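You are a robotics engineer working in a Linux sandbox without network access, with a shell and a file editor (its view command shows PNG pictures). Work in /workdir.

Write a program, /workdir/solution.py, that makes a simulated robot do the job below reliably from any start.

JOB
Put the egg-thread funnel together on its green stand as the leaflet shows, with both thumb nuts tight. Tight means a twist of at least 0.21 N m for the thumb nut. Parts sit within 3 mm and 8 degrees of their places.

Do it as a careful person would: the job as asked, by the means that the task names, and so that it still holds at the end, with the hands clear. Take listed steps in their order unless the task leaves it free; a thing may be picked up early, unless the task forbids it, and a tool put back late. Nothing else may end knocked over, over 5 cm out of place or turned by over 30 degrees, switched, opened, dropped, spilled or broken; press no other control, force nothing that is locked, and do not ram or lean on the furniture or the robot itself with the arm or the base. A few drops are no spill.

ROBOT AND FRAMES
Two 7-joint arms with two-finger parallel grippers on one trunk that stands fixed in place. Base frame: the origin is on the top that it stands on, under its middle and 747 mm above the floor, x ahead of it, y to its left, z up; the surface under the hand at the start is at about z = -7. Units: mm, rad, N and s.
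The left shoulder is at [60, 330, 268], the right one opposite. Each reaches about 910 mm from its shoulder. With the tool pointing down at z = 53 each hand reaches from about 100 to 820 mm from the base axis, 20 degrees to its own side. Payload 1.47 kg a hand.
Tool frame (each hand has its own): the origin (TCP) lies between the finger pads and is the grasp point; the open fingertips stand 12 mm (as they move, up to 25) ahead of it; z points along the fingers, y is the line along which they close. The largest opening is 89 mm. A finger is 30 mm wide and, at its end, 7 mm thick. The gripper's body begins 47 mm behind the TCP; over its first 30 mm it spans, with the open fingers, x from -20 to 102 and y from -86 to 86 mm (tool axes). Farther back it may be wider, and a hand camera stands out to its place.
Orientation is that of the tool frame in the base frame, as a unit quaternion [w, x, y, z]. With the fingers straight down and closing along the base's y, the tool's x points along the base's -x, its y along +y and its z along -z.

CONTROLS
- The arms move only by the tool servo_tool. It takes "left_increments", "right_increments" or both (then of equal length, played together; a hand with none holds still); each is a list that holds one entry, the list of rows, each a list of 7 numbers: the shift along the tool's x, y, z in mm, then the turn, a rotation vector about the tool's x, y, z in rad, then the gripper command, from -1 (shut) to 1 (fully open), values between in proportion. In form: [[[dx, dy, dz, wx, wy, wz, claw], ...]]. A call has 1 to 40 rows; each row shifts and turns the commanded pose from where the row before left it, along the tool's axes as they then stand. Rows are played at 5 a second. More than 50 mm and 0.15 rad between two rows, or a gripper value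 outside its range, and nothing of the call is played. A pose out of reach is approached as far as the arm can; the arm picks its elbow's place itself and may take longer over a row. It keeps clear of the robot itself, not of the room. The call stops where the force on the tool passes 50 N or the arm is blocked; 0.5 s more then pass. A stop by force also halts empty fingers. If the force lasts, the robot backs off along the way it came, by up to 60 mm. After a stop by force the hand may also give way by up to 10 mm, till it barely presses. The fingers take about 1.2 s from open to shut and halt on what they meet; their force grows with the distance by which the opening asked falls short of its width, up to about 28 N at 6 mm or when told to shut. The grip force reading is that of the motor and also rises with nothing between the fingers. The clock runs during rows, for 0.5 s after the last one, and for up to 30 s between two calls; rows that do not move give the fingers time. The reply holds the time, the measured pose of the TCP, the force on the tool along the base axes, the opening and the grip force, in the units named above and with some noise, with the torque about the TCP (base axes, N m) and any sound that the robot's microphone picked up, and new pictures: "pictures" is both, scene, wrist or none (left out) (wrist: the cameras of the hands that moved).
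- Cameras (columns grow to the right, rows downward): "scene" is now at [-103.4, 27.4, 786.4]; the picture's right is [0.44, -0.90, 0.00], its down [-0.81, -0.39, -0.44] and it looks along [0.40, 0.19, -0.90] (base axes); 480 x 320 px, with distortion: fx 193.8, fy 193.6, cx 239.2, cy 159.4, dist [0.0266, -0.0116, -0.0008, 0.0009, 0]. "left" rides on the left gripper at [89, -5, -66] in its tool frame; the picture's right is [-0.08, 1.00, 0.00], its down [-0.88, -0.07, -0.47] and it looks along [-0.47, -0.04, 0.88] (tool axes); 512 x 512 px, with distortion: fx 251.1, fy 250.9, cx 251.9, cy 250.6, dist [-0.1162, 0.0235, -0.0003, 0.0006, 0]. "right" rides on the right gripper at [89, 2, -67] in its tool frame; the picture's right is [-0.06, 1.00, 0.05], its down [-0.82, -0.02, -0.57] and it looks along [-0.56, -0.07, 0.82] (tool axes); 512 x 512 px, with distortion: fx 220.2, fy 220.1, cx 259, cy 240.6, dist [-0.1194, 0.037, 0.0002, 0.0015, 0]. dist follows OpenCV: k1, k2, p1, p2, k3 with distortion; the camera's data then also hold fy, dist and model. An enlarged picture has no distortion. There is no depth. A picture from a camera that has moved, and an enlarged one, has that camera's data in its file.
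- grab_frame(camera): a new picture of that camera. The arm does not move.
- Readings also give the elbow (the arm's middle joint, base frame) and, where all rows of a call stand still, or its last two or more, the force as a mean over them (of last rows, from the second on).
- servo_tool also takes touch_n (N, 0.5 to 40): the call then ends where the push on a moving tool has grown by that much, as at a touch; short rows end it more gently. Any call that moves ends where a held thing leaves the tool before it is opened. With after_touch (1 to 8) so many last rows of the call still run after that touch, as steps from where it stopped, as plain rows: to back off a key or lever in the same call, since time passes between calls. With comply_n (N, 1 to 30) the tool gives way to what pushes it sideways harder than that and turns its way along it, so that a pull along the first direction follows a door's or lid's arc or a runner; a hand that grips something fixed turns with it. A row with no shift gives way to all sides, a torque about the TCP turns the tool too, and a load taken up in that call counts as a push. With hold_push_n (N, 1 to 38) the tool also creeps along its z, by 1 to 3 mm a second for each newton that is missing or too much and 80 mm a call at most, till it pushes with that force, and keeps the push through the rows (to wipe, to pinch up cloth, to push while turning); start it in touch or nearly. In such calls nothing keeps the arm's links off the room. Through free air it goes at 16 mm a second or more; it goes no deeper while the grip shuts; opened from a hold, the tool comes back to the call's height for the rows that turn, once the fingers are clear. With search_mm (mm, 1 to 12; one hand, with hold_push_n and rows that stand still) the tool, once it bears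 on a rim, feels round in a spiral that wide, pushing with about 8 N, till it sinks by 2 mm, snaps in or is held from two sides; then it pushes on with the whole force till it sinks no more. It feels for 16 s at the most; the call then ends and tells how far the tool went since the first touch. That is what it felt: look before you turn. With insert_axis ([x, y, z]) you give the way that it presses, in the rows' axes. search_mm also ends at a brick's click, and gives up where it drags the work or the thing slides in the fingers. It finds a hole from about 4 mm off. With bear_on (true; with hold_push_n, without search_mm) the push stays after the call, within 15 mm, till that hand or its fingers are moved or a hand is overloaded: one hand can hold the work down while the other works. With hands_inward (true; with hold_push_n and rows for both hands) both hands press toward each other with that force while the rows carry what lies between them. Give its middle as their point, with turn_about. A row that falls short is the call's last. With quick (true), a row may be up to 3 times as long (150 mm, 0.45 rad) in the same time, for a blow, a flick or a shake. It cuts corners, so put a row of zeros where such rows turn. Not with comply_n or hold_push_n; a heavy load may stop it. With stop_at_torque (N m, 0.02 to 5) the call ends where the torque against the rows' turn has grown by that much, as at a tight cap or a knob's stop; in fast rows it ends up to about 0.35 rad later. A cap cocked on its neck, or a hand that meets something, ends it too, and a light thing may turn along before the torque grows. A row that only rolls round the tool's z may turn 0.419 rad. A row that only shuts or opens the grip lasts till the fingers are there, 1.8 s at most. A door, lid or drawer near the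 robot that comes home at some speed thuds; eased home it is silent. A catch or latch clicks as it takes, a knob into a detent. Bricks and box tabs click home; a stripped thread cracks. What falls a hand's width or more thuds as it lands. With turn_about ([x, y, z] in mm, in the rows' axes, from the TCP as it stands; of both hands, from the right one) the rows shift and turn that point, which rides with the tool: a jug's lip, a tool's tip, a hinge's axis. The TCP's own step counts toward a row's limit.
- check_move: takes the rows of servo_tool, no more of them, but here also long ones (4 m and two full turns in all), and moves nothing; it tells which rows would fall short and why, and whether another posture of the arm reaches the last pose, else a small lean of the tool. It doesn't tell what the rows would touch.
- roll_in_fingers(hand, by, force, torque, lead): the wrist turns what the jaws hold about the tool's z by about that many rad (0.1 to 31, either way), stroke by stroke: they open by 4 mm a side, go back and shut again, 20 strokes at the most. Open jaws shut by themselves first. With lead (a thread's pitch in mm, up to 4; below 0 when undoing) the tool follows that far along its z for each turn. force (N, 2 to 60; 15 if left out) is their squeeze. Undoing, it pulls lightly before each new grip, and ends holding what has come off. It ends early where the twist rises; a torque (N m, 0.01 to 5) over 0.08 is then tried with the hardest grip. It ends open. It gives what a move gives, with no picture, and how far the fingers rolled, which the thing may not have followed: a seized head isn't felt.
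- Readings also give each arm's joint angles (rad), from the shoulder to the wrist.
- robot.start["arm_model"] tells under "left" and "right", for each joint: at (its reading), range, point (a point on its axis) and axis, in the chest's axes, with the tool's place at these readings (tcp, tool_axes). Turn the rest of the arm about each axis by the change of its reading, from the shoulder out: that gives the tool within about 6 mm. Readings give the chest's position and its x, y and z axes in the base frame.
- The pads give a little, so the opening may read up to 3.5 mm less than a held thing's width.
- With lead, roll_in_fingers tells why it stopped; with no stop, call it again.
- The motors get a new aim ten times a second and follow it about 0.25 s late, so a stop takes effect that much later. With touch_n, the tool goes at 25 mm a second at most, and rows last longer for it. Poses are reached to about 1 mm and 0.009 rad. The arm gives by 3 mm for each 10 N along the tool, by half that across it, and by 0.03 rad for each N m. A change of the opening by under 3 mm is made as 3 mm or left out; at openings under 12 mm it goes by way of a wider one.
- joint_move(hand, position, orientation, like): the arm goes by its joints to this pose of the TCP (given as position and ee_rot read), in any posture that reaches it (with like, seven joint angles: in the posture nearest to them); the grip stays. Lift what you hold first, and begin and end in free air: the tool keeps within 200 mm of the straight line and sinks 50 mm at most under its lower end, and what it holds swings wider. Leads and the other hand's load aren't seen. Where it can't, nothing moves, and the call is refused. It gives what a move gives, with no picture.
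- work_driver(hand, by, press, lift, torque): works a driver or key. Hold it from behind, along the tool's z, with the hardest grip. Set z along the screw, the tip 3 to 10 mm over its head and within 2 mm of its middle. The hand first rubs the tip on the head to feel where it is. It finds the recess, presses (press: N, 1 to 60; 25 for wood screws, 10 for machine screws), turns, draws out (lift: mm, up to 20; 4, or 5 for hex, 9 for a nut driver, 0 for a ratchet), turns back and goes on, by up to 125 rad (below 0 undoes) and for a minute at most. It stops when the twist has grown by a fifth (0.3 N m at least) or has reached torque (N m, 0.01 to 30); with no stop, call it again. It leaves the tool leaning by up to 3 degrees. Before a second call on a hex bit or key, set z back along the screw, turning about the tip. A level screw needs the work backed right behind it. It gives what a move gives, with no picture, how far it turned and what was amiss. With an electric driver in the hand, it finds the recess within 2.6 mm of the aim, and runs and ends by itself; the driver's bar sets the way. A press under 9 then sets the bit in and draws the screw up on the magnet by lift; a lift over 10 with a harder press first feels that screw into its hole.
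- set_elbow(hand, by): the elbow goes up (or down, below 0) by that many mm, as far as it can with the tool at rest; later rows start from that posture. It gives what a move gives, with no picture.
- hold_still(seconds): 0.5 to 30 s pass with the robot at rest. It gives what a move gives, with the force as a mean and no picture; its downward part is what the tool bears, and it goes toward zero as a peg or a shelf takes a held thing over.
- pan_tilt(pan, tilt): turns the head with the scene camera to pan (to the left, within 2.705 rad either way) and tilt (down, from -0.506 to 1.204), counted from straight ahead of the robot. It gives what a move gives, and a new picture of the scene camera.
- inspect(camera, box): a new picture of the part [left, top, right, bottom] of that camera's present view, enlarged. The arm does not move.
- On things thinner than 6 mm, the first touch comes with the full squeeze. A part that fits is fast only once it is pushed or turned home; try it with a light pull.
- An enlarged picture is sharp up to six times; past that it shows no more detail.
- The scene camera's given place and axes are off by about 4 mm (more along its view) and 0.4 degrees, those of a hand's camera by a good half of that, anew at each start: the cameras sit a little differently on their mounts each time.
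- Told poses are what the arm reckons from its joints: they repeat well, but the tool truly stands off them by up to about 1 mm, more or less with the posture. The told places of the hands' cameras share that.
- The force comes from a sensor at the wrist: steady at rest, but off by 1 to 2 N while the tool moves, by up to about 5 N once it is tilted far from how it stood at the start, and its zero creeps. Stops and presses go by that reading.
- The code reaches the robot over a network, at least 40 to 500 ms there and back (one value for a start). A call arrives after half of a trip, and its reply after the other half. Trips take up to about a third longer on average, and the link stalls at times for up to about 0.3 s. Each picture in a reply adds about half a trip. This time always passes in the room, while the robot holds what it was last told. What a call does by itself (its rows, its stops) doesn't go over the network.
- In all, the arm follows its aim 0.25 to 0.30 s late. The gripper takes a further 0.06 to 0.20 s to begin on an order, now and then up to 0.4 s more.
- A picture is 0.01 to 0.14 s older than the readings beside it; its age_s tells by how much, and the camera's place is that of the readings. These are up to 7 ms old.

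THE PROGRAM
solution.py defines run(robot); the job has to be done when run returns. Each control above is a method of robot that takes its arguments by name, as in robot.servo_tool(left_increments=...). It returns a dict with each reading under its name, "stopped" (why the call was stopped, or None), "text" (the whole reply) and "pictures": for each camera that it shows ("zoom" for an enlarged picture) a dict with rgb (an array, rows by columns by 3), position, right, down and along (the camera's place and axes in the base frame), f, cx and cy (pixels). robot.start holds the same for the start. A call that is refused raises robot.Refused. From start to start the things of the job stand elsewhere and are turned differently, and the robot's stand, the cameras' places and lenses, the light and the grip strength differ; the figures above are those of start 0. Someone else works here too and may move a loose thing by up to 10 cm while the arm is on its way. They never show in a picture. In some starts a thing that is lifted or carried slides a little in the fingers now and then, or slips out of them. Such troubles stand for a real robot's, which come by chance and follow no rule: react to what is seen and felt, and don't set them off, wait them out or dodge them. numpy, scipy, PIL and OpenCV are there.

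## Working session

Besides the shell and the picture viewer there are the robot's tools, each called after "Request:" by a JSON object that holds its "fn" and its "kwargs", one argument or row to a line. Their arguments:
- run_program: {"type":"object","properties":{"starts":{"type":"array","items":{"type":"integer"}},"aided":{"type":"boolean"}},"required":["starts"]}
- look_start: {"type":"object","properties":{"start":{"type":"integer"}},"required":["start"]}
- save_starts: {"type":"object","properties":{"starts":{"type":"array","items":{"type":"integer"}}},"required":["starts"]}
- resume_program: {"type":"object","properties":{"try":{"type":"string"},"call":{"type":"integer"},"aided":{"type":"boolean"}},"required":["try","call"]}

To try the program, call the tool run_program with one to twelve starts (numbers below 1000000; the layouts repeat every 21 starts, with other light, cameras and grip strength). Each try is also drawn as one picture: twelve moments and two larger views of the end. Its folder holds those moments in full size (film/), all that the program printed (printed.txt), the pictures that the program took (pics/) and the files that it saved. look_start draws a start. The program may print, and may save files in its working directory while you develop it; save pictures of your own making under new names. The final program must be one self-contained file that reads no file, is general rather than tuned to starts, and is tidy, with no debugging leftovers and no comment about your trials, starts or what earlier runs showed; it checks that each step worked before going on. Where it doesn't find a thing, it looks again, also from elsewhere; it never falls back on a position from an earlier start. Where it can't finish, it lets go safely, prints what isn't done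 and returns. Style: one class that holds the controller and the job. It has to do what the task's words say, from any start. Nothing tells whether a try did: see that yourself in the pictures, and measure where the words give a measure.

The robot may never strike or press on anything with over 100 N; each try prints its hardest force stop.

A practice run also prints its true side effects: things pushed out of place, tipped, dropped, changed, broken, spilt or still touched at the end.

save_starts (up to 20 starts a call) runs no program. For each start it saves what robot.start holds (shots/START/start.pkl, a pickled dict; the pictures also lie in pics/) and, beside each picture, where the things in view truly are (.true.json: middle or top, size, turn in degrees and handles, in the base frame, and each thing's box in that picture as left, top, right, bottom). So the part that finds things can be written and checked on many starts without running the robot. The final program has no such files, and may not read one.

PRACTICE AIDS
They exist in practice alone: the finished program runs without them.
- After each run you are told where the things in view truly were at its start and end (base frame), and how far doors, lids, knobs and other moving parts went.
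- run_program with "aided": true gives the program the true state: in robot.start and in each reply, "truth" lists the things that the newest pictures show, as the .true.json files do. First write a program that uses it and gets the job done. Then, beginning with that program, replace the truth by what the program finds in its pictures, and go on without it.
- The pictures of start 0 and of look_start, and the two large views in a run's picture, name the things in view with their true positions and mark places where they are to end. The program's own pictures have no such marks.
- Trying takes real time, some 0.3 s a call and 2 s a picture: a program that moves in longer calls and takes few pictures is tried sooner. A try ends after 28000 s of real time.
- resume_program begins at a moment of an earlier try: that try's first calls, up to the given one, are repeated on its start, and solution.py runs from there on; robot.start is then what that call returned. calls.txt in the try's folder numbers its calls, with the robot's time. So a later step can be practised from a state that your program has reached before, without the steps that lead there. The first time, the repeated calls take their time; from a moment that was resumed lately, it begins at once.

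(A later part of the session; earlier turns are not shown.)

```bash
cd /workdir && cat src/f_motion.py
```

```text
class FunnelAssembler:
    """Drives the robot through the job. A step that goes wrong raises RuntimeError and is tried again."""

    def __init__(self, robot):
        self.robot = robot
        self.readings = dict(robot.start)
        self.random = np.random.default_rng(0)
        self.arms = {hand: self.make_arm(hand) for hand in HANDS}
        self.table = shift(300, 0, 0)
        self.things, self.lost = [], []
        self.surveyed = False
        self.attempt, self.failures = None, []

    def make_arm(self, hand):
        tool = self.tool(hand)
        chain = make_chain(self.readings["arm_model"][hand], np.array(self.readings["chest position"]))
        camera = make_view(hand, self.readings["pictures"][hand])
        return SimpleNamespace(chain=chain, aim=tool, claw=1.0, load=None, grip=None, chances=0, way_out=None,
                               parks=None, park_balls=None, trail=[],
                               camera=camera, mount=inverse(tool) @ camera.eye, mount_error=shift())

    # Readings and plain moves

    def call(self, control, **arguments):
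        reply = getattr(self.robot, control)(**arguments)
        self.readings.update(reply)
        return reply

    def tool(self, hand):
        pose = shift(*self.readings[hand + "_position"])
        pose[:3, :3] = Rotation.from_quat(np.roll(self.readings[hand + "_ee_rot"], -1)).as_matrix()
        return pose

    def joints(self, hand):
        return np.array(self.readings[hand + "_joint angles"])

    def opening(self, hand):
        return self.readings[hand + "_grip_width"]

    def rows(self, hand, goal, step):
        """Rows that lead in a straight line from the commanded pose to the goal."""
        arm = self.arms[hand]
        change = inverse(arm.aim) @ goal
        offset, angle = change[:3, 3], turn_vector(change)
        count = int(np.clip(np.ceil(max(norm(offset) / step, norm(angle) / 0.14)), 1, 40))
        return [[*(offset @ turn(*angle * k / count)[:3, :3] / count).tolist(), *(angle / count).tolist(), arm.claw]
                for k in range(count)]

    def slide(self, hand, goal, step=20.0, slack=4.0, **limit):
        """Moves the tool straight to the goal, within a slack. Tells whether no limit of force stopped it short."""
        reply = self.call("servo_tool", **{hand + "_increments": [self.rows(hand, goal, step)]}, **limit)
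        tool, why = self.tool(hand), reply["stopped"]
        error, turned = (tool - goal)[:3, 3], norm(turn_vector(inverse(goal) @ tool))
        self.arms[hand].aim = tool if why or norm(error) > slack or turned > 0.05 else shift(*0.3 * error) @ goal
        if why and "changed by as much" not in why and "torque grew" not in why:
            raise RuntimeError(f"the {hand} hand was stopped: {why}")
        if norm(error) > slack and not why:
            raise RuntimeError(f"the {hand} hand fell short")
        return not why

    def move_joints(self, hand, pose, joints):
        arm, orientation = self.arms[hand], np.roll(Rotation.from_matrix(pose[:3, :3]).as_quat(), 1)
        reply = self.call("joint_move", hand=hand, position=pose[:3, 3].tolist(), orientation=orientation.tolist(),
                          like=joints.tolist())
        arm.aim = self.tool(hand) if reply["stopped"] else pose
        if reply["stopped"]:
            raise RuntimeError(f"the {hand} arm was stopped: {reply['stopped']}")
        if unlike(arm.chain, self.joints(hand), joints)[0] > 0.5:
            raise RuntimeError(f"the {hand} arm took another posture")

    def set_opening(self, hand, width):
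        arm = self.arms[hand]
        arm.claw = float(np.clip(width / 44.4 - 1, -1, 1))
        self.call("servo_tool", **{hand + "_increments": [[[0.0] * 6 + [arm.claw]]]})

    # Keeping clear

    def at_arms(self, shape):
        return [(shape, shift(*arm.chain.shoulder[:2])) for arm in self.arms.values()]

    def columns(self):
        """The room round the arms' columns that the robot keeps the hands out of."""
        return self.at_arms(ARM_COLUMN)

    def solids(self, *but):
        """Everything that a hand may meet but the arms, as (shape, pose) pairs. The table's top comes first."""
        level = self.table[2, 3] if self.surveyed else 0.0
        fixed = [(GROUND, shift(z=level)), (MAST, shift()), (WALLS, self.table)] + self.at_arms(ARM_FOOT)
        held = [arm.load for arm in self.arms.values()]
        return fixed + [(thing.kind.shape, thing.pose) for thing in self.things
                        if not any(thing is other for other in (*but, *held))]

    def body(self, hand, joints=None):
        """Balls round a whole arm and its hand."""
        inner, outer, tool = arm_balls(self.arms[hand].chain, self.joints(hand) if joints is None else joints)
        tool = self.tool(hand) if joints is None else tool[0]
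        return np.vstack([inner[0], outer[0], carried(tool, hand_balls(self.opening(hand)))])

    def gaps(self, hand, joints, balls, solids, other):
        """The clearance of each posture, with these balls on the tool and the other arm's balls where given."""
        inner, outer, tool = arm_balls(self.arms[hand].chain, joints)
        far = np.concatenate([outer, carried(tool, balls)], 1)
        moving = np.concatenate([inner[:, 8:], far], 1)
        gaps = [clearance(moving, solids), ball_clearance(moving, other),
                ball_clearance(far[:, 10:], inner[:, :13]) + 5, ball_clearance(outer[:, 3:], inner[:, :13]) - 8]
        if not self.surveyed:
            gaps.append(np.min(far[..., 2] - far[..., 3], 1) - TALLEST)
        return np.min(gaps, 0)

    def tool_balls(self, hand):
        """Balls round a hand as it is and round what it holds."""
        arm = self.arms[hand]
        balls = [finger_balls(self.opening(hand))[::3], palm_balls(self.opening(hand))]
        if arm.load:
            balls.append(carried(arm.grip, as_balls(arm.load.kind)))
        return np.vstack(balls)

    def route(self, hand, goal, margin):
        """Postures that lead from the arm's present one to the goal through free air, or None.

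        Trees of ways grow from both ends, first toward likely stops and then at random, till they meet.
        """
        chain, ends = self.arms[hand].chain, np.array([self.joints(hand), goal])
        room = self.tool_balls(hand), self.solids(), self.body(other_hand(hand))
        end_gaps = self.gaps(hand, ends, *room)

        def advance(a, b):
            path = np.linspace(a, b, int(apart(a, b) / 0.04) + 2)
            need = np.minimum((end_gaps + 50 * apart(path[:, None], ends)).min(1) - 2, margin)
            free = self.gaps(hand, path, *room) >= need
            return b if free.all() else path[np.argmin(free) * 2 // 3]

        def grow(tree, target):
            way = min(tree, key=lambda way: apart(way[-1], target))
            tree.append(way + [advance(way[-1], target)])
            return tree[-1]

        def shortened(way):
            dense = way[:1] + [joints for a, b in zip(way, way[1:]) for joints in np.linspace(a, b, 4)[1:]]
            kept = [0]
            while kept[-1] < len(dense) - 1:
                kept.append(next(k for k in range(len(dense) - 1, 0, -1)
                                 if k == kept[-1] + 1 or advance(dense[kept[-1]], dense[k]) is dense[k]))
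            return [dense[k] for k in kept]

        lifted = [nearest(chain, shift(z=rise) @ forward(chain, end)[3][0], end)
                  for rise in (50, 110, 180, 260) for end in ends]
        sweep, form, roll = grid(np.arange(-2.4, 1.7, 0.4), range(len(EASY_BENDS)), ends[:, 6])
        easy = easy_postures(sweep, *EASY_BENDS[form].T, 0, roll)
        targets = [goal] + [joints for joints in lifted if joints is not None]
        distances = apart(easy[:, None], ends)
        targets += list(easy[np.argsort(distances @ [[1, 1, 3], [1, 3, 1]], 0)[:6].ravel()])
        targets += self.arms[hand].trail
        targets += list(np.clip(self.random.normal(np.tile(ends, (70, 1)), 0.6), *(0.95 * chain.limits.T)))
        trees = [[ends[0]]], [[ends[1]]]
        for target, side in product(targets, (1, -1)):
            first = grow(trees[::side][0], target)
            second = grow(trees[::side][1], first[-1])
            if first[-1] is second[-1]:
                way = (first + second[-2::-1])[::side]
                return shortened(shortened(way[::-1])[::-1])[1:]
        return None

    def hop(self, hand, joints, refusals=2):
        """Takes an arm straight to a posture by its joints, in halves where that is a long way or is refused."""
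        arm, start = self.arms[hand], self.joints(hand)
        tools = forward(arm.chain, np.linspace(start, joints, 8))[3]
        turning, heights = norm(turn_vector(inverse(tools[:-1]) @ tools[1:])).sum(), tools[:, 2, 3]
        if np.all(np.abs(joints - start) < LONGEST_HOP) and turning < 2.2 and heights.min() > heights[::7].min() - 35:
            try:
                return self.move_joints(hand, tools[-1], joints)
            except self.robot.Refused:
                refusals -= 1
        if refusals < 0:
            raise RuntimeError(f"the {hand} arm refuses its way")
        self.hop(hand, (start + joints) / 2, refusals)
        self.hop(hand, joints, refusals)

    def travel(self, hand, goal, may_clear=False):
        """Takes an arm to a posture through free air, if allowed after sending the other arm out of its way."""
        arm, stops = self.arms[hand], self.route(hand, goal, 25) or self.route(hand, goal, 10)
        if not stops and may_clear:
            self.travel(other_hand(hand), self.arms[other_hand(hand)].parks[0])
            return self.travel(hand, goal)
        if not stops:
            raise RuntimeError(f"no free way for the {hand} arm")
        for joints in stops:
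            arm.trail = [self.joints(hand)] + arm.trail[:7]
            self.hop(hand, joints)

    def choose_parks(self):
        """Gives each arm postures of rest, first those that are turned as far to its own side as there is room."""
        sweep, form = grid(np.arange(-2.4, 0.5, 0.2), range(3))
        choices = easy_postures(sweep, *EASY_BENDS[form].T)
        for hand, arm in self.arms.items():
            gaps = self.gaps(hand, choices, palm_balls(89), self.solids(), MAST_BALLS)
            order = np.argsort(3 * np.abs(sweep + 1.6) + form - np.minimum(gaps, 45))
            arm.parks = choices[order[:max(np.sum(gaps > 30), 1)]]
            inner, outer, tool = arm_balls(arm.chain, arm.parks)
            arm.park_balls = np.concatenate([inner, outer, carried(tool, palm_balls(89))], 1)

    def park_gaps(self, hand, joints):
        """How far each park of the other arm is from this one in all of these postures."""
        inner, outer, tool = arm_balls(self.arms[hand].chain, joints)
        busy = np.concatenate([inner, outer, carried(tool, palm_balls(60))], 1)
        return ball_clearance(self.arms[other_hand(hand)].park_balls, busy.reshape(-1, 4))

    def park(self, hand, gaps=0.0):
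        """Sends an arm to the best of its parks, given their gaps from the other arm's work."""
        arm = self.arms[hand]
        there = unlike(arm.chain, arm.parks, self.joints(hand)) < 0.3
        merit = np.minimum(gaps, 80) + 4 * np.minimum(gaps, 30) - 0.5 * np.arange(len(arm.parks))
        if not there[np.argmax(merit + 20 * there)]:
            self.travel(hand, arm.parks[np.argmax(merit)], may_clear=True)

    # Looking

    def view(self, camera, picture):
        balls = [self.body(hand)[:-2 if hand == camera else None] for hand in HANDS]
        loads = [(arm.load.kind.shape, self.tool(hand) @ arm.grip) for hand, arm in self.arms.items() if arm.load]
        view = make_view(camera, picture, np.vstack(balls + [MAST_BALLS]), loads)
        if camera in HANDS:
            view.eye = view.eye @ self.arms[camera].mount_error
        return view

    def look(self, hand, thing=None):
        """A view from a hand's camera, enlarged round a thing if one is given and it is small in the picture."""
        arm = self.arms[hand]
        if thing:
            arm.camera.eye = self.tool(hand) @ arm.mount
            uv = pixels(arm.camera, placed(thing.pose, skin(thing.kind.shape, 10)))
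            side = max(1.8 * np.ptp(uv, axis=0).max(), 90)
            if side < 300:
                corner = np.clip((uv.min(0) + uv.max(0) - side) / 2, 0, arm.camera.size - side)
                reply = self.call("inspect", camera=hand, box=np.r_[corner, corner + side].astype(int).tolist())
                return self.view(hand, reply["pictures"]["zoom"])
        return self.view(hand, self.call("grab_frame", camera=hand)["pictures"][hand])

    def find_table(self):
        pictures = [self.call("pan_tilt", pan=pan, tilt=1.1)["pictures"]["scene"] for pan in (-0.6, 0.6)]
        views = [self.view("scene", picture) for picture in pictures]
        for view in views:
            read_colours(view, self.table)
        found = search(TABLE, FLAT, views, shift(325), (225, 500), 1)
        if not found:
            raise RuntimeError("the table wasn't found")
        self.table = found[0][1] @ turn(z=np.pi * (found[0][1][0, 0] < 0))

    def outlooks(self, hand, spots):
        """Random postures high over the table, their cameras' places, and which of the spots each would show."""
        arm, other = self.arms[hand], self.body(other_hand(hand))
        spans = (-2.4, 1.7), (-1.1, 0.3), (1.3, 2.6), (-0.6, 0.6), (-2.8, 2.8)
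        joints = easy_postures(*(self.random.uniform(*span, 900) for span in spans))
        joints = joints[self.gaps(hand, joints, self.tool_balls(hand), self.solids(), other) > 30]
        inner, outer, tools = arm_balls(arm.chain, joints)
        eyes, shows = tools @ arm.mount, []
        for eye, balls in zip(eyes, np.concatenate([inner, outer], 1)):
            (x, y, z), way = local(eye, spots).T, eye[:3, 3] - spots
            shown = (np.abs(x) < 0.8 * z) & (np.abs(y + 0.3 * z) < 0.5 * z) & (norm(way) < 600)
            shown &= unit(way)[:, 2] > 0.72
            shown[shown] = ~behind_balls(eye[:3, 3], spots[shown], np.vstack([balls, other[:27], MAST_BALLS]), 8)
            shown[shown] = in_the_open(spots[shown], eye[:3, 3], self.screens())
            shows.append(shown)
        return joints, eyes[:, :3, 3], np.array(shows)

    def tour(self, spots, thing=None):
        """Views from above, so chosen that the spots show from two sides, and enlarged round a thing if given."""
        worth, views = np.full(len(spots), 3.0), []
        for hand in HANDS:
            wanted = (spots[:, 1] > 0) | (hand == "right")
            if wanted @ worth <= 27:
                continue
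            self.park(other_hand(hand))
            joints, eyes, shows = self.outlooks(hand, spots)
            shows &= wanted
            while (shows @ worth).max() > 27:
                best = np.argmax(shows @ worth / (3 + apart(joints, self.joints(hand))))
                seen = shows[best].copy()
                shows[norm(eyes - eyes[best]) < 120] &= ~seen
                with suppress(RuntimeError):
                    self.travel(hand, joints[best])
                    views.append(self.look(hand, thing))
                    worth[seen] //= 3
        return views

    def survey(self, area, radius):
        """Views of the part of the table that is within reach and in an area."""
        x, y = grid(np.linspace(-390, 390, 27), np.linspace(-625, 625, 43))
        spots = placed(self.table, np.c_[x, y, 0 * x + 8])
        reach = np.min([norm((spots - arm.chain.shoulder)[:, :2]) for arm in self.arms.values()], 0)
        spots = spots[(reach < 680) & (reach > 65) & (norm(local(area, spots)) < radius)]
        for _ in range(7):
            spots[clearance(np.pad(spots, ((0, 0), (0, 1)))[:, None], self.screens()) < 0, 2] += 10
        return self.tour(spots)
```

```bash
cd /workdir && cat src/g_find.py src/h_plan.py
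```

```text
    # Finding the things

    def of_kind(self, kind):
        return [thing for thing in self.things if thing.kind is kind]

    def screens(self, *but):
        """Everything that may hide something from a camera but what the views themselves know of."""
        return self.solids(*but)[3:] + self.at_arms(ARM_MAT)

    def guesses(self, kind, views, area, reach, count):
        """Scores and rough poses for a kind of thing, by its colour.

        The plate rest is guessed from what hides it, and a spout may also hang anywhere on the rack's edge.
        """
        if kind is REST:
            under = [shift(z=area[2, 3] - thing.pose[2, 3]) @ thing.pose
                     for thing in self.of_kind(PLATE) + self.of_kind(GASKET)]
            return [(0.5, shift(*np.mean(under, 0)[:3, 3] - pose[:3, 3]) @ pose @ turn(z=yaw) @ shift(x))
                    for pose in under for yaw, x in zip(*grid(np.linspace(-0.3, 0.3, 5), (-12, 0, 12)))]
        edge, outward = rim(RACK.shape[0], 7)
        hooks = shift(*(edge + 5.7 * outward).T) @ turn(z=np.arctan2(outward[:, 1], outward[:, 0])) @ HANGING
        return ([guess for rest in kind.rests for guess in search(kind, rest, views, area, reach, count)]
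                + [(0.42, rack.pose @ hook) for rack in self.of_kind(RACK) for hook in hooks if kind is SPOUT])

    def candidates(self, kind, views, guesses, slack):
        """A rating and a thing, fitted to the views, for each guess that doesn't end inside the table."""
        scene, rated = self.screens(), []
        for score, pose in guesses:
            thing = make_thing(kind, pose)
            fit([thing], views, scene, slack, np.array([0.5, 0.25, 0.1]) * kind.grain)
            if not self.surveyed or lowest(thing) > self.table[2, 3] - 3.5:
                rated.append((score + 2 * thing.support, thing))
        return rated

    def adopt(self, candidates, count):
        """Adds so many of the best candidates to the known things, but none that is inside another. Returns them."""
        found = []
        for rating, thing in sorted(candidates, key=lambda pair: -pair[0]):
            core = np.r_[middle(thing) + 2 * UP, 2].reshape(1, 1, 4)
            spine = np.array([(band.x, band.y, (band.z0 + band.z1) / 2, 2) for band in thing.kind.shape])
            alike = [(other.kind.shape, other.pose) for other in self.of_kind(thing.kind)]
            if (len(found) < count and rating > 1 and clearance(core, self.solids(*self.seated())[3:]) > 0
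                    and clearance(carried(thing.pose, np.vstack([spine, as_balls(thing.kind)])), alike) > -2.5):
                found.append(thing)
                self.things.append(thing)
        return found

    def missing(self, kind):
        return sum(entry is kind for entry in INVENTORY) - len(self.of_kind(kind))

    def prepare(self, views, known):
        """Readies views for a search by colour that leaves the known solids out."""
        for view in views:
            read_colours(view, self.table)
        for shape, pose in known:
            cover(views, shape, pose)

    def identify(self, kinds, views, area, reach=WHOLE_TABLE):
        """Adds to the known things those of these kinds that are missing and that the views show in an area."""
        self.prepare(views, self.screens())
        for kind in filter(self.missing, kinds):
            guesses = self.guesses(kind, views, area, reach, 4 * self.missing(kind))
            candidates = self.candidates(kind, views, guesses, LOOSE if kind is LEAFLET else LEVEL)
            for thing in self.adopt(candidates, self.missing(kind)):
                cover(views, kind.shape, thing.pose)

    def calibrate(self, views, slack):
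        """Finds how the cameras sit on the hands from the things in many views."""
        things = [thing for thing in self.things if thing.kind not in (LEAFLET, REST, SPOUT)]
        errors = fit(things, views, self.screens(*things), slack, (2.5, 1.5, 0.8), mount_slack=MOUNTED)
        for hand, arm in self.arms.items():
            arm.mount_error = arm.mount_error @ errors[hand]

    def settle(self, thing, limit=np.inf):
        """Lays a thing on the table in its nearest way of resting, if that is no farther off than a limit."""
        thing.pose = levelled(thing.kind, thing.pose)
        rest = min(thing.kind.rests, key=lambda rest: norm((self.table @ rest - thing.pose)[2] * (50, 50, 50, 1)))
        pose = thing.pose @ turn(*cross(rest[2, :3], thing.pose[2, :3]))
        pose[2, 3] = rest[2, 3] + self.table[2, 3]
        if np.abs(placed(pose - thing.pose, skin(thing.kind.shape, 20))[:, 2]).max() < limit:
            thing.pose = pose

    def feel_table(self):
        """Takes the table's level by touching it with the fingertips."""
        for spot in self.free_spots():
            hand = HANDS[int(spot[1, 3] < 0)]
            tool = shift(*spot[:3, 3]) @ turn(y=np.pi) @ shift(z=-fingertip(self.opening(hand)))
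            found = self.stance(hand, shift(z=np.linspace(0, HOVER, 4)) @ tool, self.solids())
            if found:
                self.go_to(Move(hand, tool, FLAT, None, None, *found))
                self.arms[hand].way_out = self.arms[hand].aim
                self.slide(hand, shift(z=8) @ tool)
                if not self.slide(hand, shift(z=-8) @ tool, 1.5, touch_n=2):
                    self.table[2, 3] += (self.tool(hand) - tool)[2, 3]
                return self.withdraw(hand)

    def close_ups(self, thing):
        """Views of a thing from close above, by each hand in three turns."""
        views = []
        for hand, yaw in product(HANDS, (-2.1, 0, 2.1)):
            tool = shift(*thing.pose[:3, 3] + 185 * UP) @ turn(z=yaw) @ turn(y=np.pi)
            found = self.stance(hand, np.array([tool, tool]), self.solids())
            with suppress(RuntimeError):
                if found:
                    self.go_to(Move(hand, tool, FLAT, None, None, *found))
                    views.append(self.look(hand))
        return views

    def take_stock(self):
        """Looks the table over for the things, twice if some don't show, and measures where they are."""
        self.things, self.surveyed, views = [], False, []
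        for hand in HANDS:
            self.slide(hand, shift(z=max(345 - self.tool(hand)[2, 3], 0)) @ self.tool(hand), 40)
            self.set_opening(hand, 30)
        self.find_table()
        self.choose_parks()
        self.table[2, 3] = -5
        for _ in range(2):
            if len(self.things) < len(INVENTORY):
                views += self.survey(self.table, 1000)
                self.identify((LEAFLET, STAND, GASKET, FUNNEL, PLATE, RACK, PAN, SIEVE, LID), views, self.table)
                if len(self.things) < 5:
                    raise RuntimeError("too few things were found")
                self.calibrate(views, LEVEL)
                on_table = [thing for thing in self.things if thing.kind.rests[-1] is FLAT]
                self.table[2, 3] = np.median([thing.pose[2, 3] for thing in on_table])
                self.identify((REST, NUT, SPOUT), views, self.table)
        self.surveyed = True
        self.feel_table()
        for thing in self.things:
            if thing.kind is not LEAFLET:
                self.settle(thing)
        self.calibrate(views + [view for stand in self.of_kind(STAND) for view in self.close_ups(stand)], RESTING)
        return True

    def levels(self, place, radius):
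        """Heights over the table of the tops round a place, on which something may have come to lie."""
        rims = [local(place, placed(pose, skin([band], 50)))
                for shape, pose in self.screens() for band in shape if not band.hole]
        return np.array([rim[:, 2].max() for rim in rims if norm(rim[:, :2]).min() < radius and rim[:, 2].max() < 200])

    def leads(self, kind, place, radius, last=()):
        """Where round a place a thing may be, on the table, on other things or as it last was, the best first."""
        views, reach = self.survey(place, radius), np.minimum(0.85 * radius, WHOLE_TABLE)
        self.prepare(views, self.screens())
        candidates = self.candidates(kind, views, self.guesses(kind, views, place, reach, 8), LEVEL)
        self.prepare(views, [(thing.kind.shape, thing.pose) for thing in self.of_kind(LEAFLET) + self.of_kind(kind)])
        levels = np.unique(np.round(self.levels(place, radius) / kind.grain)) * kind.grain
        raised = [guess for level, rest in product(levels, kind.rests[:3])
                  for guess in search(kind, rest, views, shift(z=level) @ place, reach, 6)
                  if abs(clearance(carried(guess[1], as_balls(kind)), self.solids())) < kind.grain]
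        raised = sorted(raised, key=lambda guess: -guess[0])[:20] + [(0.5, pose) for pose in last]
        candidates += self.candidates(kind, views, raised, LOOSE)
        return [thing for rating, thing in sorted(candidates, key=lambda pair: -pair[0]) if rating > 0.75]

    def find_again(self, kind, pose=None):
        """Looks for a thing round where it was last and then all over, and checks the leads in enlarged views."""
        places = [] if pose is None else [(shift(*pose[:2, 3], self.table[2, 3]), 210, [pose])]
        for place in places + [(self.table, 1000)]:
            leads = self.leads(kind, *place)
            for _ in range(5):
                if leads:
                    near = [norm(middle(lead) - middle(leads[0])) < 25 for lead in leads]
                    spots = self.random.choice(placed(leads[0].pose, skin(kind.shape, 12)), 70)
                    views = self.tour(spots + 2 * UP, leads[0])
                    thing = best_fit(kind, [lead.pose for lead in compress(leads, near)], views, self.screens(), LOOSE)
                    if kind is NUT:
                        starts = [thing.pose] + tumbles(thing, self.table[2, 3])
                        thing = best_fit(kind, starts, views, self.screens(), LOOSE, enough=1)
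                    rating = min(thing.support / (0.42 if is_round(kind) else 0.52), evidence(thing) / 30)
                    if self.adopt([(rating, thing)], 1):
                        return self.settle(thing, 3.5 + max(self.table[2, 3] - lowest(thing), 0))
                    leads = list(compress(leads, np.logical_not(near)))
        print(f"The {kind.name} wasn't found.")

    def seated(self):
        return [thing for thing in self.things if thing.seated]

    def move_assembly(self, host, pose):
        """Gives the stand or a part on it a new pose, and takes the seated parts along."""
        change = pose @ inverse(host.pose)
        for thing in self.seated():
            thing.pose = change @ thing.pose
        host.pose = pose

    def check_stand(self):
        """Makes sure from afar that the stand is where it was."""
        stand, known = self.of_kind(STAND)[0], self.things
        views = self.survey(stand.pose, 250)
        self.things = [thing for thing in known if not thing.seated and thing is not stand]
        self.identify([STAND], views, stand.pose, (140, 140))
        found, self.things = self.of_kind(STAND), known
        if not found:
            raise RuntimeError("the stand wasn't found")
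        self.settle(found[0])
        pose = found[0].pose @ turn(z=np.pi * (dot(found[0].pose[:3, 0], stand.pose[:3, 0]) < 0))
        if displacement(stand, pose) > 5:
            self.move_assembly(stand, pose)
            raise RuntimeError("the stand has moved")
    # Planning

    def misgivings(self, tools, *hands):
        """How often something has gone wrong for these hands at these tool poses; with another turn it counts less."""
        return sum((norm((tools - pose)[..., :3, 3]) < 30)
                   * np.where(norm((tools - pose)[..., :3, :3]).max(-1) < 0.25, 1, 0.3)
                   for hand, pose in self.failures if hand in hands)

    def stance(self, hand, path, solids):
        """The easiest clear postures along a straight path of tool poses and their cost, or None."""
        chain = self.arms[hand].chain
        joints = postures(chain, path[0])
        joints = joints[np.argsort(strain(chain, joints))[:60]]
        if not len(joints):
            return None
        room = palm_balls(60)[6:], solids, self.arms[other_hand(hand)].park_balls[0, :8]
        gaps = self.gaps(hand, joints, *room)
        costs = strain(chain, joints) + 15 / np.maximum(gaps, 1)
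        handicap = max(norm(path[0, :2, 3] - chain.shoulder[:2]) - 420, 0) / 100
        handicap += 2 * self.misgivings(path[0], hand) ** 2
        for first in joints[np.argsort(costs + 1000 * (gaps < 6))[:min(np.sum(gaps >= 6), 9):3]]:
            way = [first]
            for pose in path[1:]:
                way.append(nearest(chain, pose, way[-1]) if way[-1] is not None else None)
            if way[-1] is not None and np.abs(np.diff(way, axis=0)).max() < 0.5:
                way = np.array(way)
                gap = min(self.gaps(hand, way, *room).min(), self.park_gaps(hand, way).max() - 14)
                if gap >= 6:
                    return way, strain(chain, way).max() + 15 / gap + handicap + 3 * max(1.1 - way[:, 3].min(), 0)
        return None

    def grips(self, thing, skew):
        """Cost, tool pose and opening of each grip that has room at a thing, with the hand turned askew to it."""
        grip, near = thing.kind.grip, self.solids(thing) + self.columns()
        poses, costs = holds(grip)
        point = placed(thing.pose, grip.heights[0] * UP)[0]
        tools = shift(*point) @ turn(z=skew) @ shift(*-point) @ thing.pose @ poses
        fits = clearance(carried(poses, finger_balls(grip.width + 1)), [(thing.kind.shape, FLAT)]) > -0.5
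        fits &= (tools[:, 2, 2] < -0.35) & (np.abs(tools[:, 2, 1]) < 0.3)
        if not fits.any():
            return []
        choices, tools, costs = [], tools[fits], (costs + 2 * self.misgivings(tools, *HANDS))[fits] + 6 * abs(skew)
        for play, cost in ((16, 0), (8, 1.5), (28, 1.5), (44, 2))[:4 if skew else 2]:
            balls = carried(tools, gripping_balls(grip.width + play, grip.width))
            fingers = carried(tools, finger_balls(grip.width + play))
            clear = (clearance(balls, near) > 1.2) & (clearance(fingers, [(thing.kind.shape, thing.pose)]) > 2.5)
            total = costs + cost + 5 / np.maximum(clearance(balls, near[1:]), 1)
            choices += [(total[i], tools[i], grip.width + play) for i in np.flatnonzero(clear)]
        return sorted(choices, key=lambda choice: choice[0])

    def grasps(self, thing):
        """Ways to pick a thing up, roughly the best first. What it seems to cut into must have been pushed aside."""
        solids = self.solids(thing)
        around = [solid for solid in solids if clearance(carried(thing.pose, as_balls(thing.kind)), [solid]) > -3]
        for cost, tool, opening in (choice for skew in thing.kind.grip.skews for choice in self.grips(thing, skew)):
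            hold, balls = inverse(thing.pose) @ tool, gripping_balls(opening, thing.kind.grip.width)
            load = carried(inverse(hold), as_balls(thing.kind))
            for way in HOVER * unit(np.array([UP, UP - tool[:3, 2], -tool[:3, 2]])):
                path = shift(*np.outer(way, np.linspace(0, 1, 10))) @ tool
                if (clearance(carried(path[1:], balls), solids + self.columns()).min() > 2
                        and clearance(carried(path[1:], load), around).min() > -1.5):
                    for hand in HANDS:
                        found = self.stance(hand, path[::3], solids)
                        if found:
                            yield Move(hand, hold, thing.pose, opening, way, found[0], cost + found[1])
                    break

    def stroke(self, hand, joints, way=1):
        """How far an arm can roll its hand from a posture, to turn a nut down (1) or up (-1), with room to spare."""
        chain, angles, palm = self.arms[hand].chain, np.arange(-0.2, STROKE + 0.25, 0.1), palm_balls(46)
        rolled = joints + np.outer(way * chain.side * angles, np.eye(7)[6])
        free = self.gaps(hand, rolled, palm, self.solids(), MAST_BALLS) > 6
        free &= clearance(carried(forward(chain, rolled)[3], palm), self.columns()) > 4
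        free &= np.abs(rolled[:, 6]) < chain.limits[6, 1] - 0.3
        return max(angles[np.cumprod(free[1:]).sum() * free[0]] - 0.2, 0.4)

    def placing(self, thing, hand, hold, seats, entry, drop):
        """The best way to bring a thing that is held like this down to one of these seats, or None."""
        grip, solids = thing.kind.grip, self.solids(thing)
        opening = grip.width + (6 if thing.kind is SPOUT else 14)
        balls, near = gripping_balls(opening, grip.squeezed or grip.width), solids + self.columns()
        rises, best = np.arange(0, drop + 0.1, 1.5), None
        for seat in seats:
            clear = clearance(carried(shift(z=rises) @ seat @ hold, balls), near) > 0.7
            rise = rises[np.argmax(clear)]
            path = shift(z=np.linspace(rise, entry + CLEAR, 7)) @ seat @ hold
            if clear.any() and clearance(carried(path, balls), near).min() > 0.5:
                found = self.stance(hand, path[::3], solids)
                cost = found and found[1] + rise / 6 + 0.1 * found[0][0, 6] ** 2
                if found and entry and thing.kind is NUT:
                    cost += 3 * (STROKE - self.stroke(hand, found[0][0]))
                if found and (best is None or cost < best.cost):
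                    best = Move(hand, hold, seat, opening, rise * UP, found[0], cost)
        return best

    def seating(self, thing, hand, hold, step):
        """The best way to seat a part that is held like this, or None. A nut must lie on the tool's axis."""
        if step.kind is NUT and (hold[2, 2] > -0.995 or norm(hold[:2, 3]) > 3):
            return None
        yaws = np.linspace(0, 2 * np.pi, 16 if is_round(step.kind) else 2, False)
        seats = self.of_kind(step.host)[0].pose @ step.seat @ turn(z=yaws)
        return self.placing(thing, hand, hold, seats, step.entry, step.drop)

    def direct_grasp(self, thing, step, choices=4):
        """The best way to pick a part up from which it can go straight to its seat, or None."""
        plans = []
        for grasp in islice(self.grasps(thing), 60):
            seating = self.seating(thing, grasp.hand, grasp.hold, step)
            if seating:
                plans.append(grasp._replace(cost=grasp.cost + seating.cost))
            if len(plans) == choices:
                break
        return min(plans, key=lambda plan: plan.cost, default=None)

    def over_table(self, points):
        return np.all(np.abs(local(self.table, points)[..., :2]) < WHOLE_TABLE, -1)

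    def free_spots(self, *but):
        """Poses on the table that are far from everything and easy to reach, the best first."""
        x, y = grid(np.arange(-360, 361, 30), np.arange(-570, 571, 30))
        spots = self.table @ shift(x, y)
        room = clearance(carried(spots, np.array([(0, 0, 10, 0)])), self.solids(*but)[1:], 130)
        reach = np.array([norm((spots[:, :3, 3] - arm.chain.shoulder)[:, :2]) for arm in self.arms.values()])
        merit = room - 0.5 * np.abs(reach.min(0) - 370) - 0.2 * np.maximum(reach.max(0) - 650, 0)
        chosen = []
        for i in np.argsort(-merit)[:300]:
            if room[i] > 45 and all(norm((spots[i] - spot)[:3, 3]) > 100 for spot in chosen):
                chosen.append(spots[i])
        return chosen[:9]

    def laying_down(self, thing, hand, hold, step=None):
        """A way to lay a held thing on the table, or None.

        With a step it has to allow a new grip that serves the step; without one, the thing may lie on another face.
        """
        solids, held_at, drop, best = self.solids(thing), thing.pose, 4 if is_round(thing.kind) else 11, None
        for tried, (rest, spot) in enumerate(product(thing.kind.rests[:1 if step else 3], self.free_spots(thing))):
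            rolls = turn(z=np.linspace(0, 2 * np.pi, 8 if rest[2, 2] < 0.9 else 1, False))
            poses = spot @ turn(z=np.linspace(0, 2 * np.pi, 8, False)) @ rest
            rims = carried(poses, as_balls(thing.kind))
            poses = poses[(clearance(rims, solids[1:]) > 20) & self.over_table(rims[..., :3]).all(1)]
            moves = filter(None, (self.placing(thing, hand, hold, pose @ rolls, 0, drop) for pose in poses))
            for move in sorted(moves, key=lambda move: move.cost)[:4]:
                thing.pose = levelled(thing.kind, move.pose)
                grasp = self.direct_grasp(thing, step, 2) if step else move
                thing.pose = held_at
                if grasp and (best is None or move.cost + grasp.cost < best.cost):
                    best = move._replace(cost=move.cost + grasp.cost)
            if best and (best.cost < 9 or tried >= 4):
                break
        return best

    def plan_grasp(self, thing, step):
        """A way to pick a part up, for its seat if that is easy enough and else for laying it down anew, or None."""
        grasp = self.direct_grasp(thing, step)
        if grasp is None or grasp.cost > 10:
            others = sorted(islice(self.grasps(thing), 8), key=lambda move: move.cost)
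            for purpose, other in product((step,) if grasp else (step, None), others):
                worth_it = grasp is None or other.cost < grasp.cost - 7
                if worth_it and self.laying_down(thing, other.hand, other.hold, purpose):
                    return other
        return grasp

    def prods(self, thing, opening, count=4000):
        """Those of so many random tool poses in which a fingertip would cut into a thing but nothing else."""
        yaw, pitch, roll = (self.random.uniform(*span, count) for span in ((0, 2 * np.pi), (-0.3, 1.3), (-0.6, 0.6)))
        tools = turn(z=yaw) @ turn(x=np.pi + roll) @ turn(y=pitch)
        corners = placed(tools, np.array(grid((-15, 15), (-opening / 2 - 4, opening / 2 + 4), fingertip(opening))).T)
        spots = self.random.normal(self.random.choice(placed(thing.pose, skin(thing.kind.shape, 12)), count), 5)
        spots[:, 2] = lowest(thing) + 2 + self.random.exponential(3, count)
        tools = shift(*(spots - corners[np.arange(count), corners[..., 2].argmin(1)]).T) @ tools
        tools = tools[clearance(carried(tools, finger_balls(opening)), [(thing.kind.shape, thing.pose)], 0.0) < -3]
        return tools[clearance(carried(tools, hand_balls(opening)), self.solids(thing) + self.columns(), 2.0) > 1]

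    def pushes(self, thing, opening):
        """Merit, tool pose and level shift of pushes on a thing. Good ones hit it squarely and lead to much room."""
        near, own = self.solids(thing) + self.columns(), [(thing.kind.shape, thing.pose)]
        balls, fingers = hand_balls(opening), finger_balls(opening)
        prods = np.concatenate([self.prods(thing, opening)[:200] for _ in range(15)])
        prods = prods[np.argsort(clearance(carried(prods, fingers), own, 0.0)), None]
        aheads = turn(z=self.random.uniform(0, 1) + np.linspace(0, 2 * np.pi, 40, False))[:, :3, 0]
        aheads = aheads[self.over_table(middle(thing) + 130 * aheads)]
        tracks = shift(*(aheads.T[..., None] * np.arange(0, 250, 7)))
        rooms = clearance(carried(tracks @ shift(z=3) @ thing.pose, as_balls(thing.kind)), near[1:])
        prospects = np.max(rooms + 6 * np.minimum.accumulate(rooms, 1) - np.arange(tracks.shape[1]), 1)
        for i in np.argsort(-prospects)[:22]:
            tools = np.concatenate(inverse(tracks[i, 1:4]) @ prods)
            tools = tools[clearance(carried(tools, fingers), own, 3.0) > 1.5]
            for tool in tools[clearance(carried(tools, balls), near, 2.0) > 1][:20]:
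                steps = np.cumprod(clearance(carried(tracks[i, :11] @ tool, balls), near, 2.0) > 1).sum()
                if steps > 4:
                    cut = clearance(carried(tracks[i, :steps] @ tool, fingers), own, 0.0).min()
                    yield prospects[i] + steps - 5 * max(cut, -8), tool, tracks[i, steps - 1]

    def plan_push(self, thing, opening):
        """A way to reach in beside a thing that has no room for a grip, and the shift that pushes it out."""
        for _, tool, push in sorted(self.pushes(thing, opening), key=lambda choice: -choice[0]):
            way = -HOVER * tool[:3, 2]
            path = shift(*np.outer(way, np.linspace(0, 1, 10))) @ tool
            if clearance(carried(path, hand_balls(opening)), self.solids() + self.columns()).min() > 1:
                for hand in HANDS:
                    found = self.stance(hand, np.array([push @ tool, *path[::3]]), self.solids(thing))
                    if found and found[1] < 8:
                        return Move(hand, inverse(thing.pose) @ tool, thing.pose, opening, way, *found), push
        raise RuntimeError(f"no grip for the {thing.kind.name}")
```

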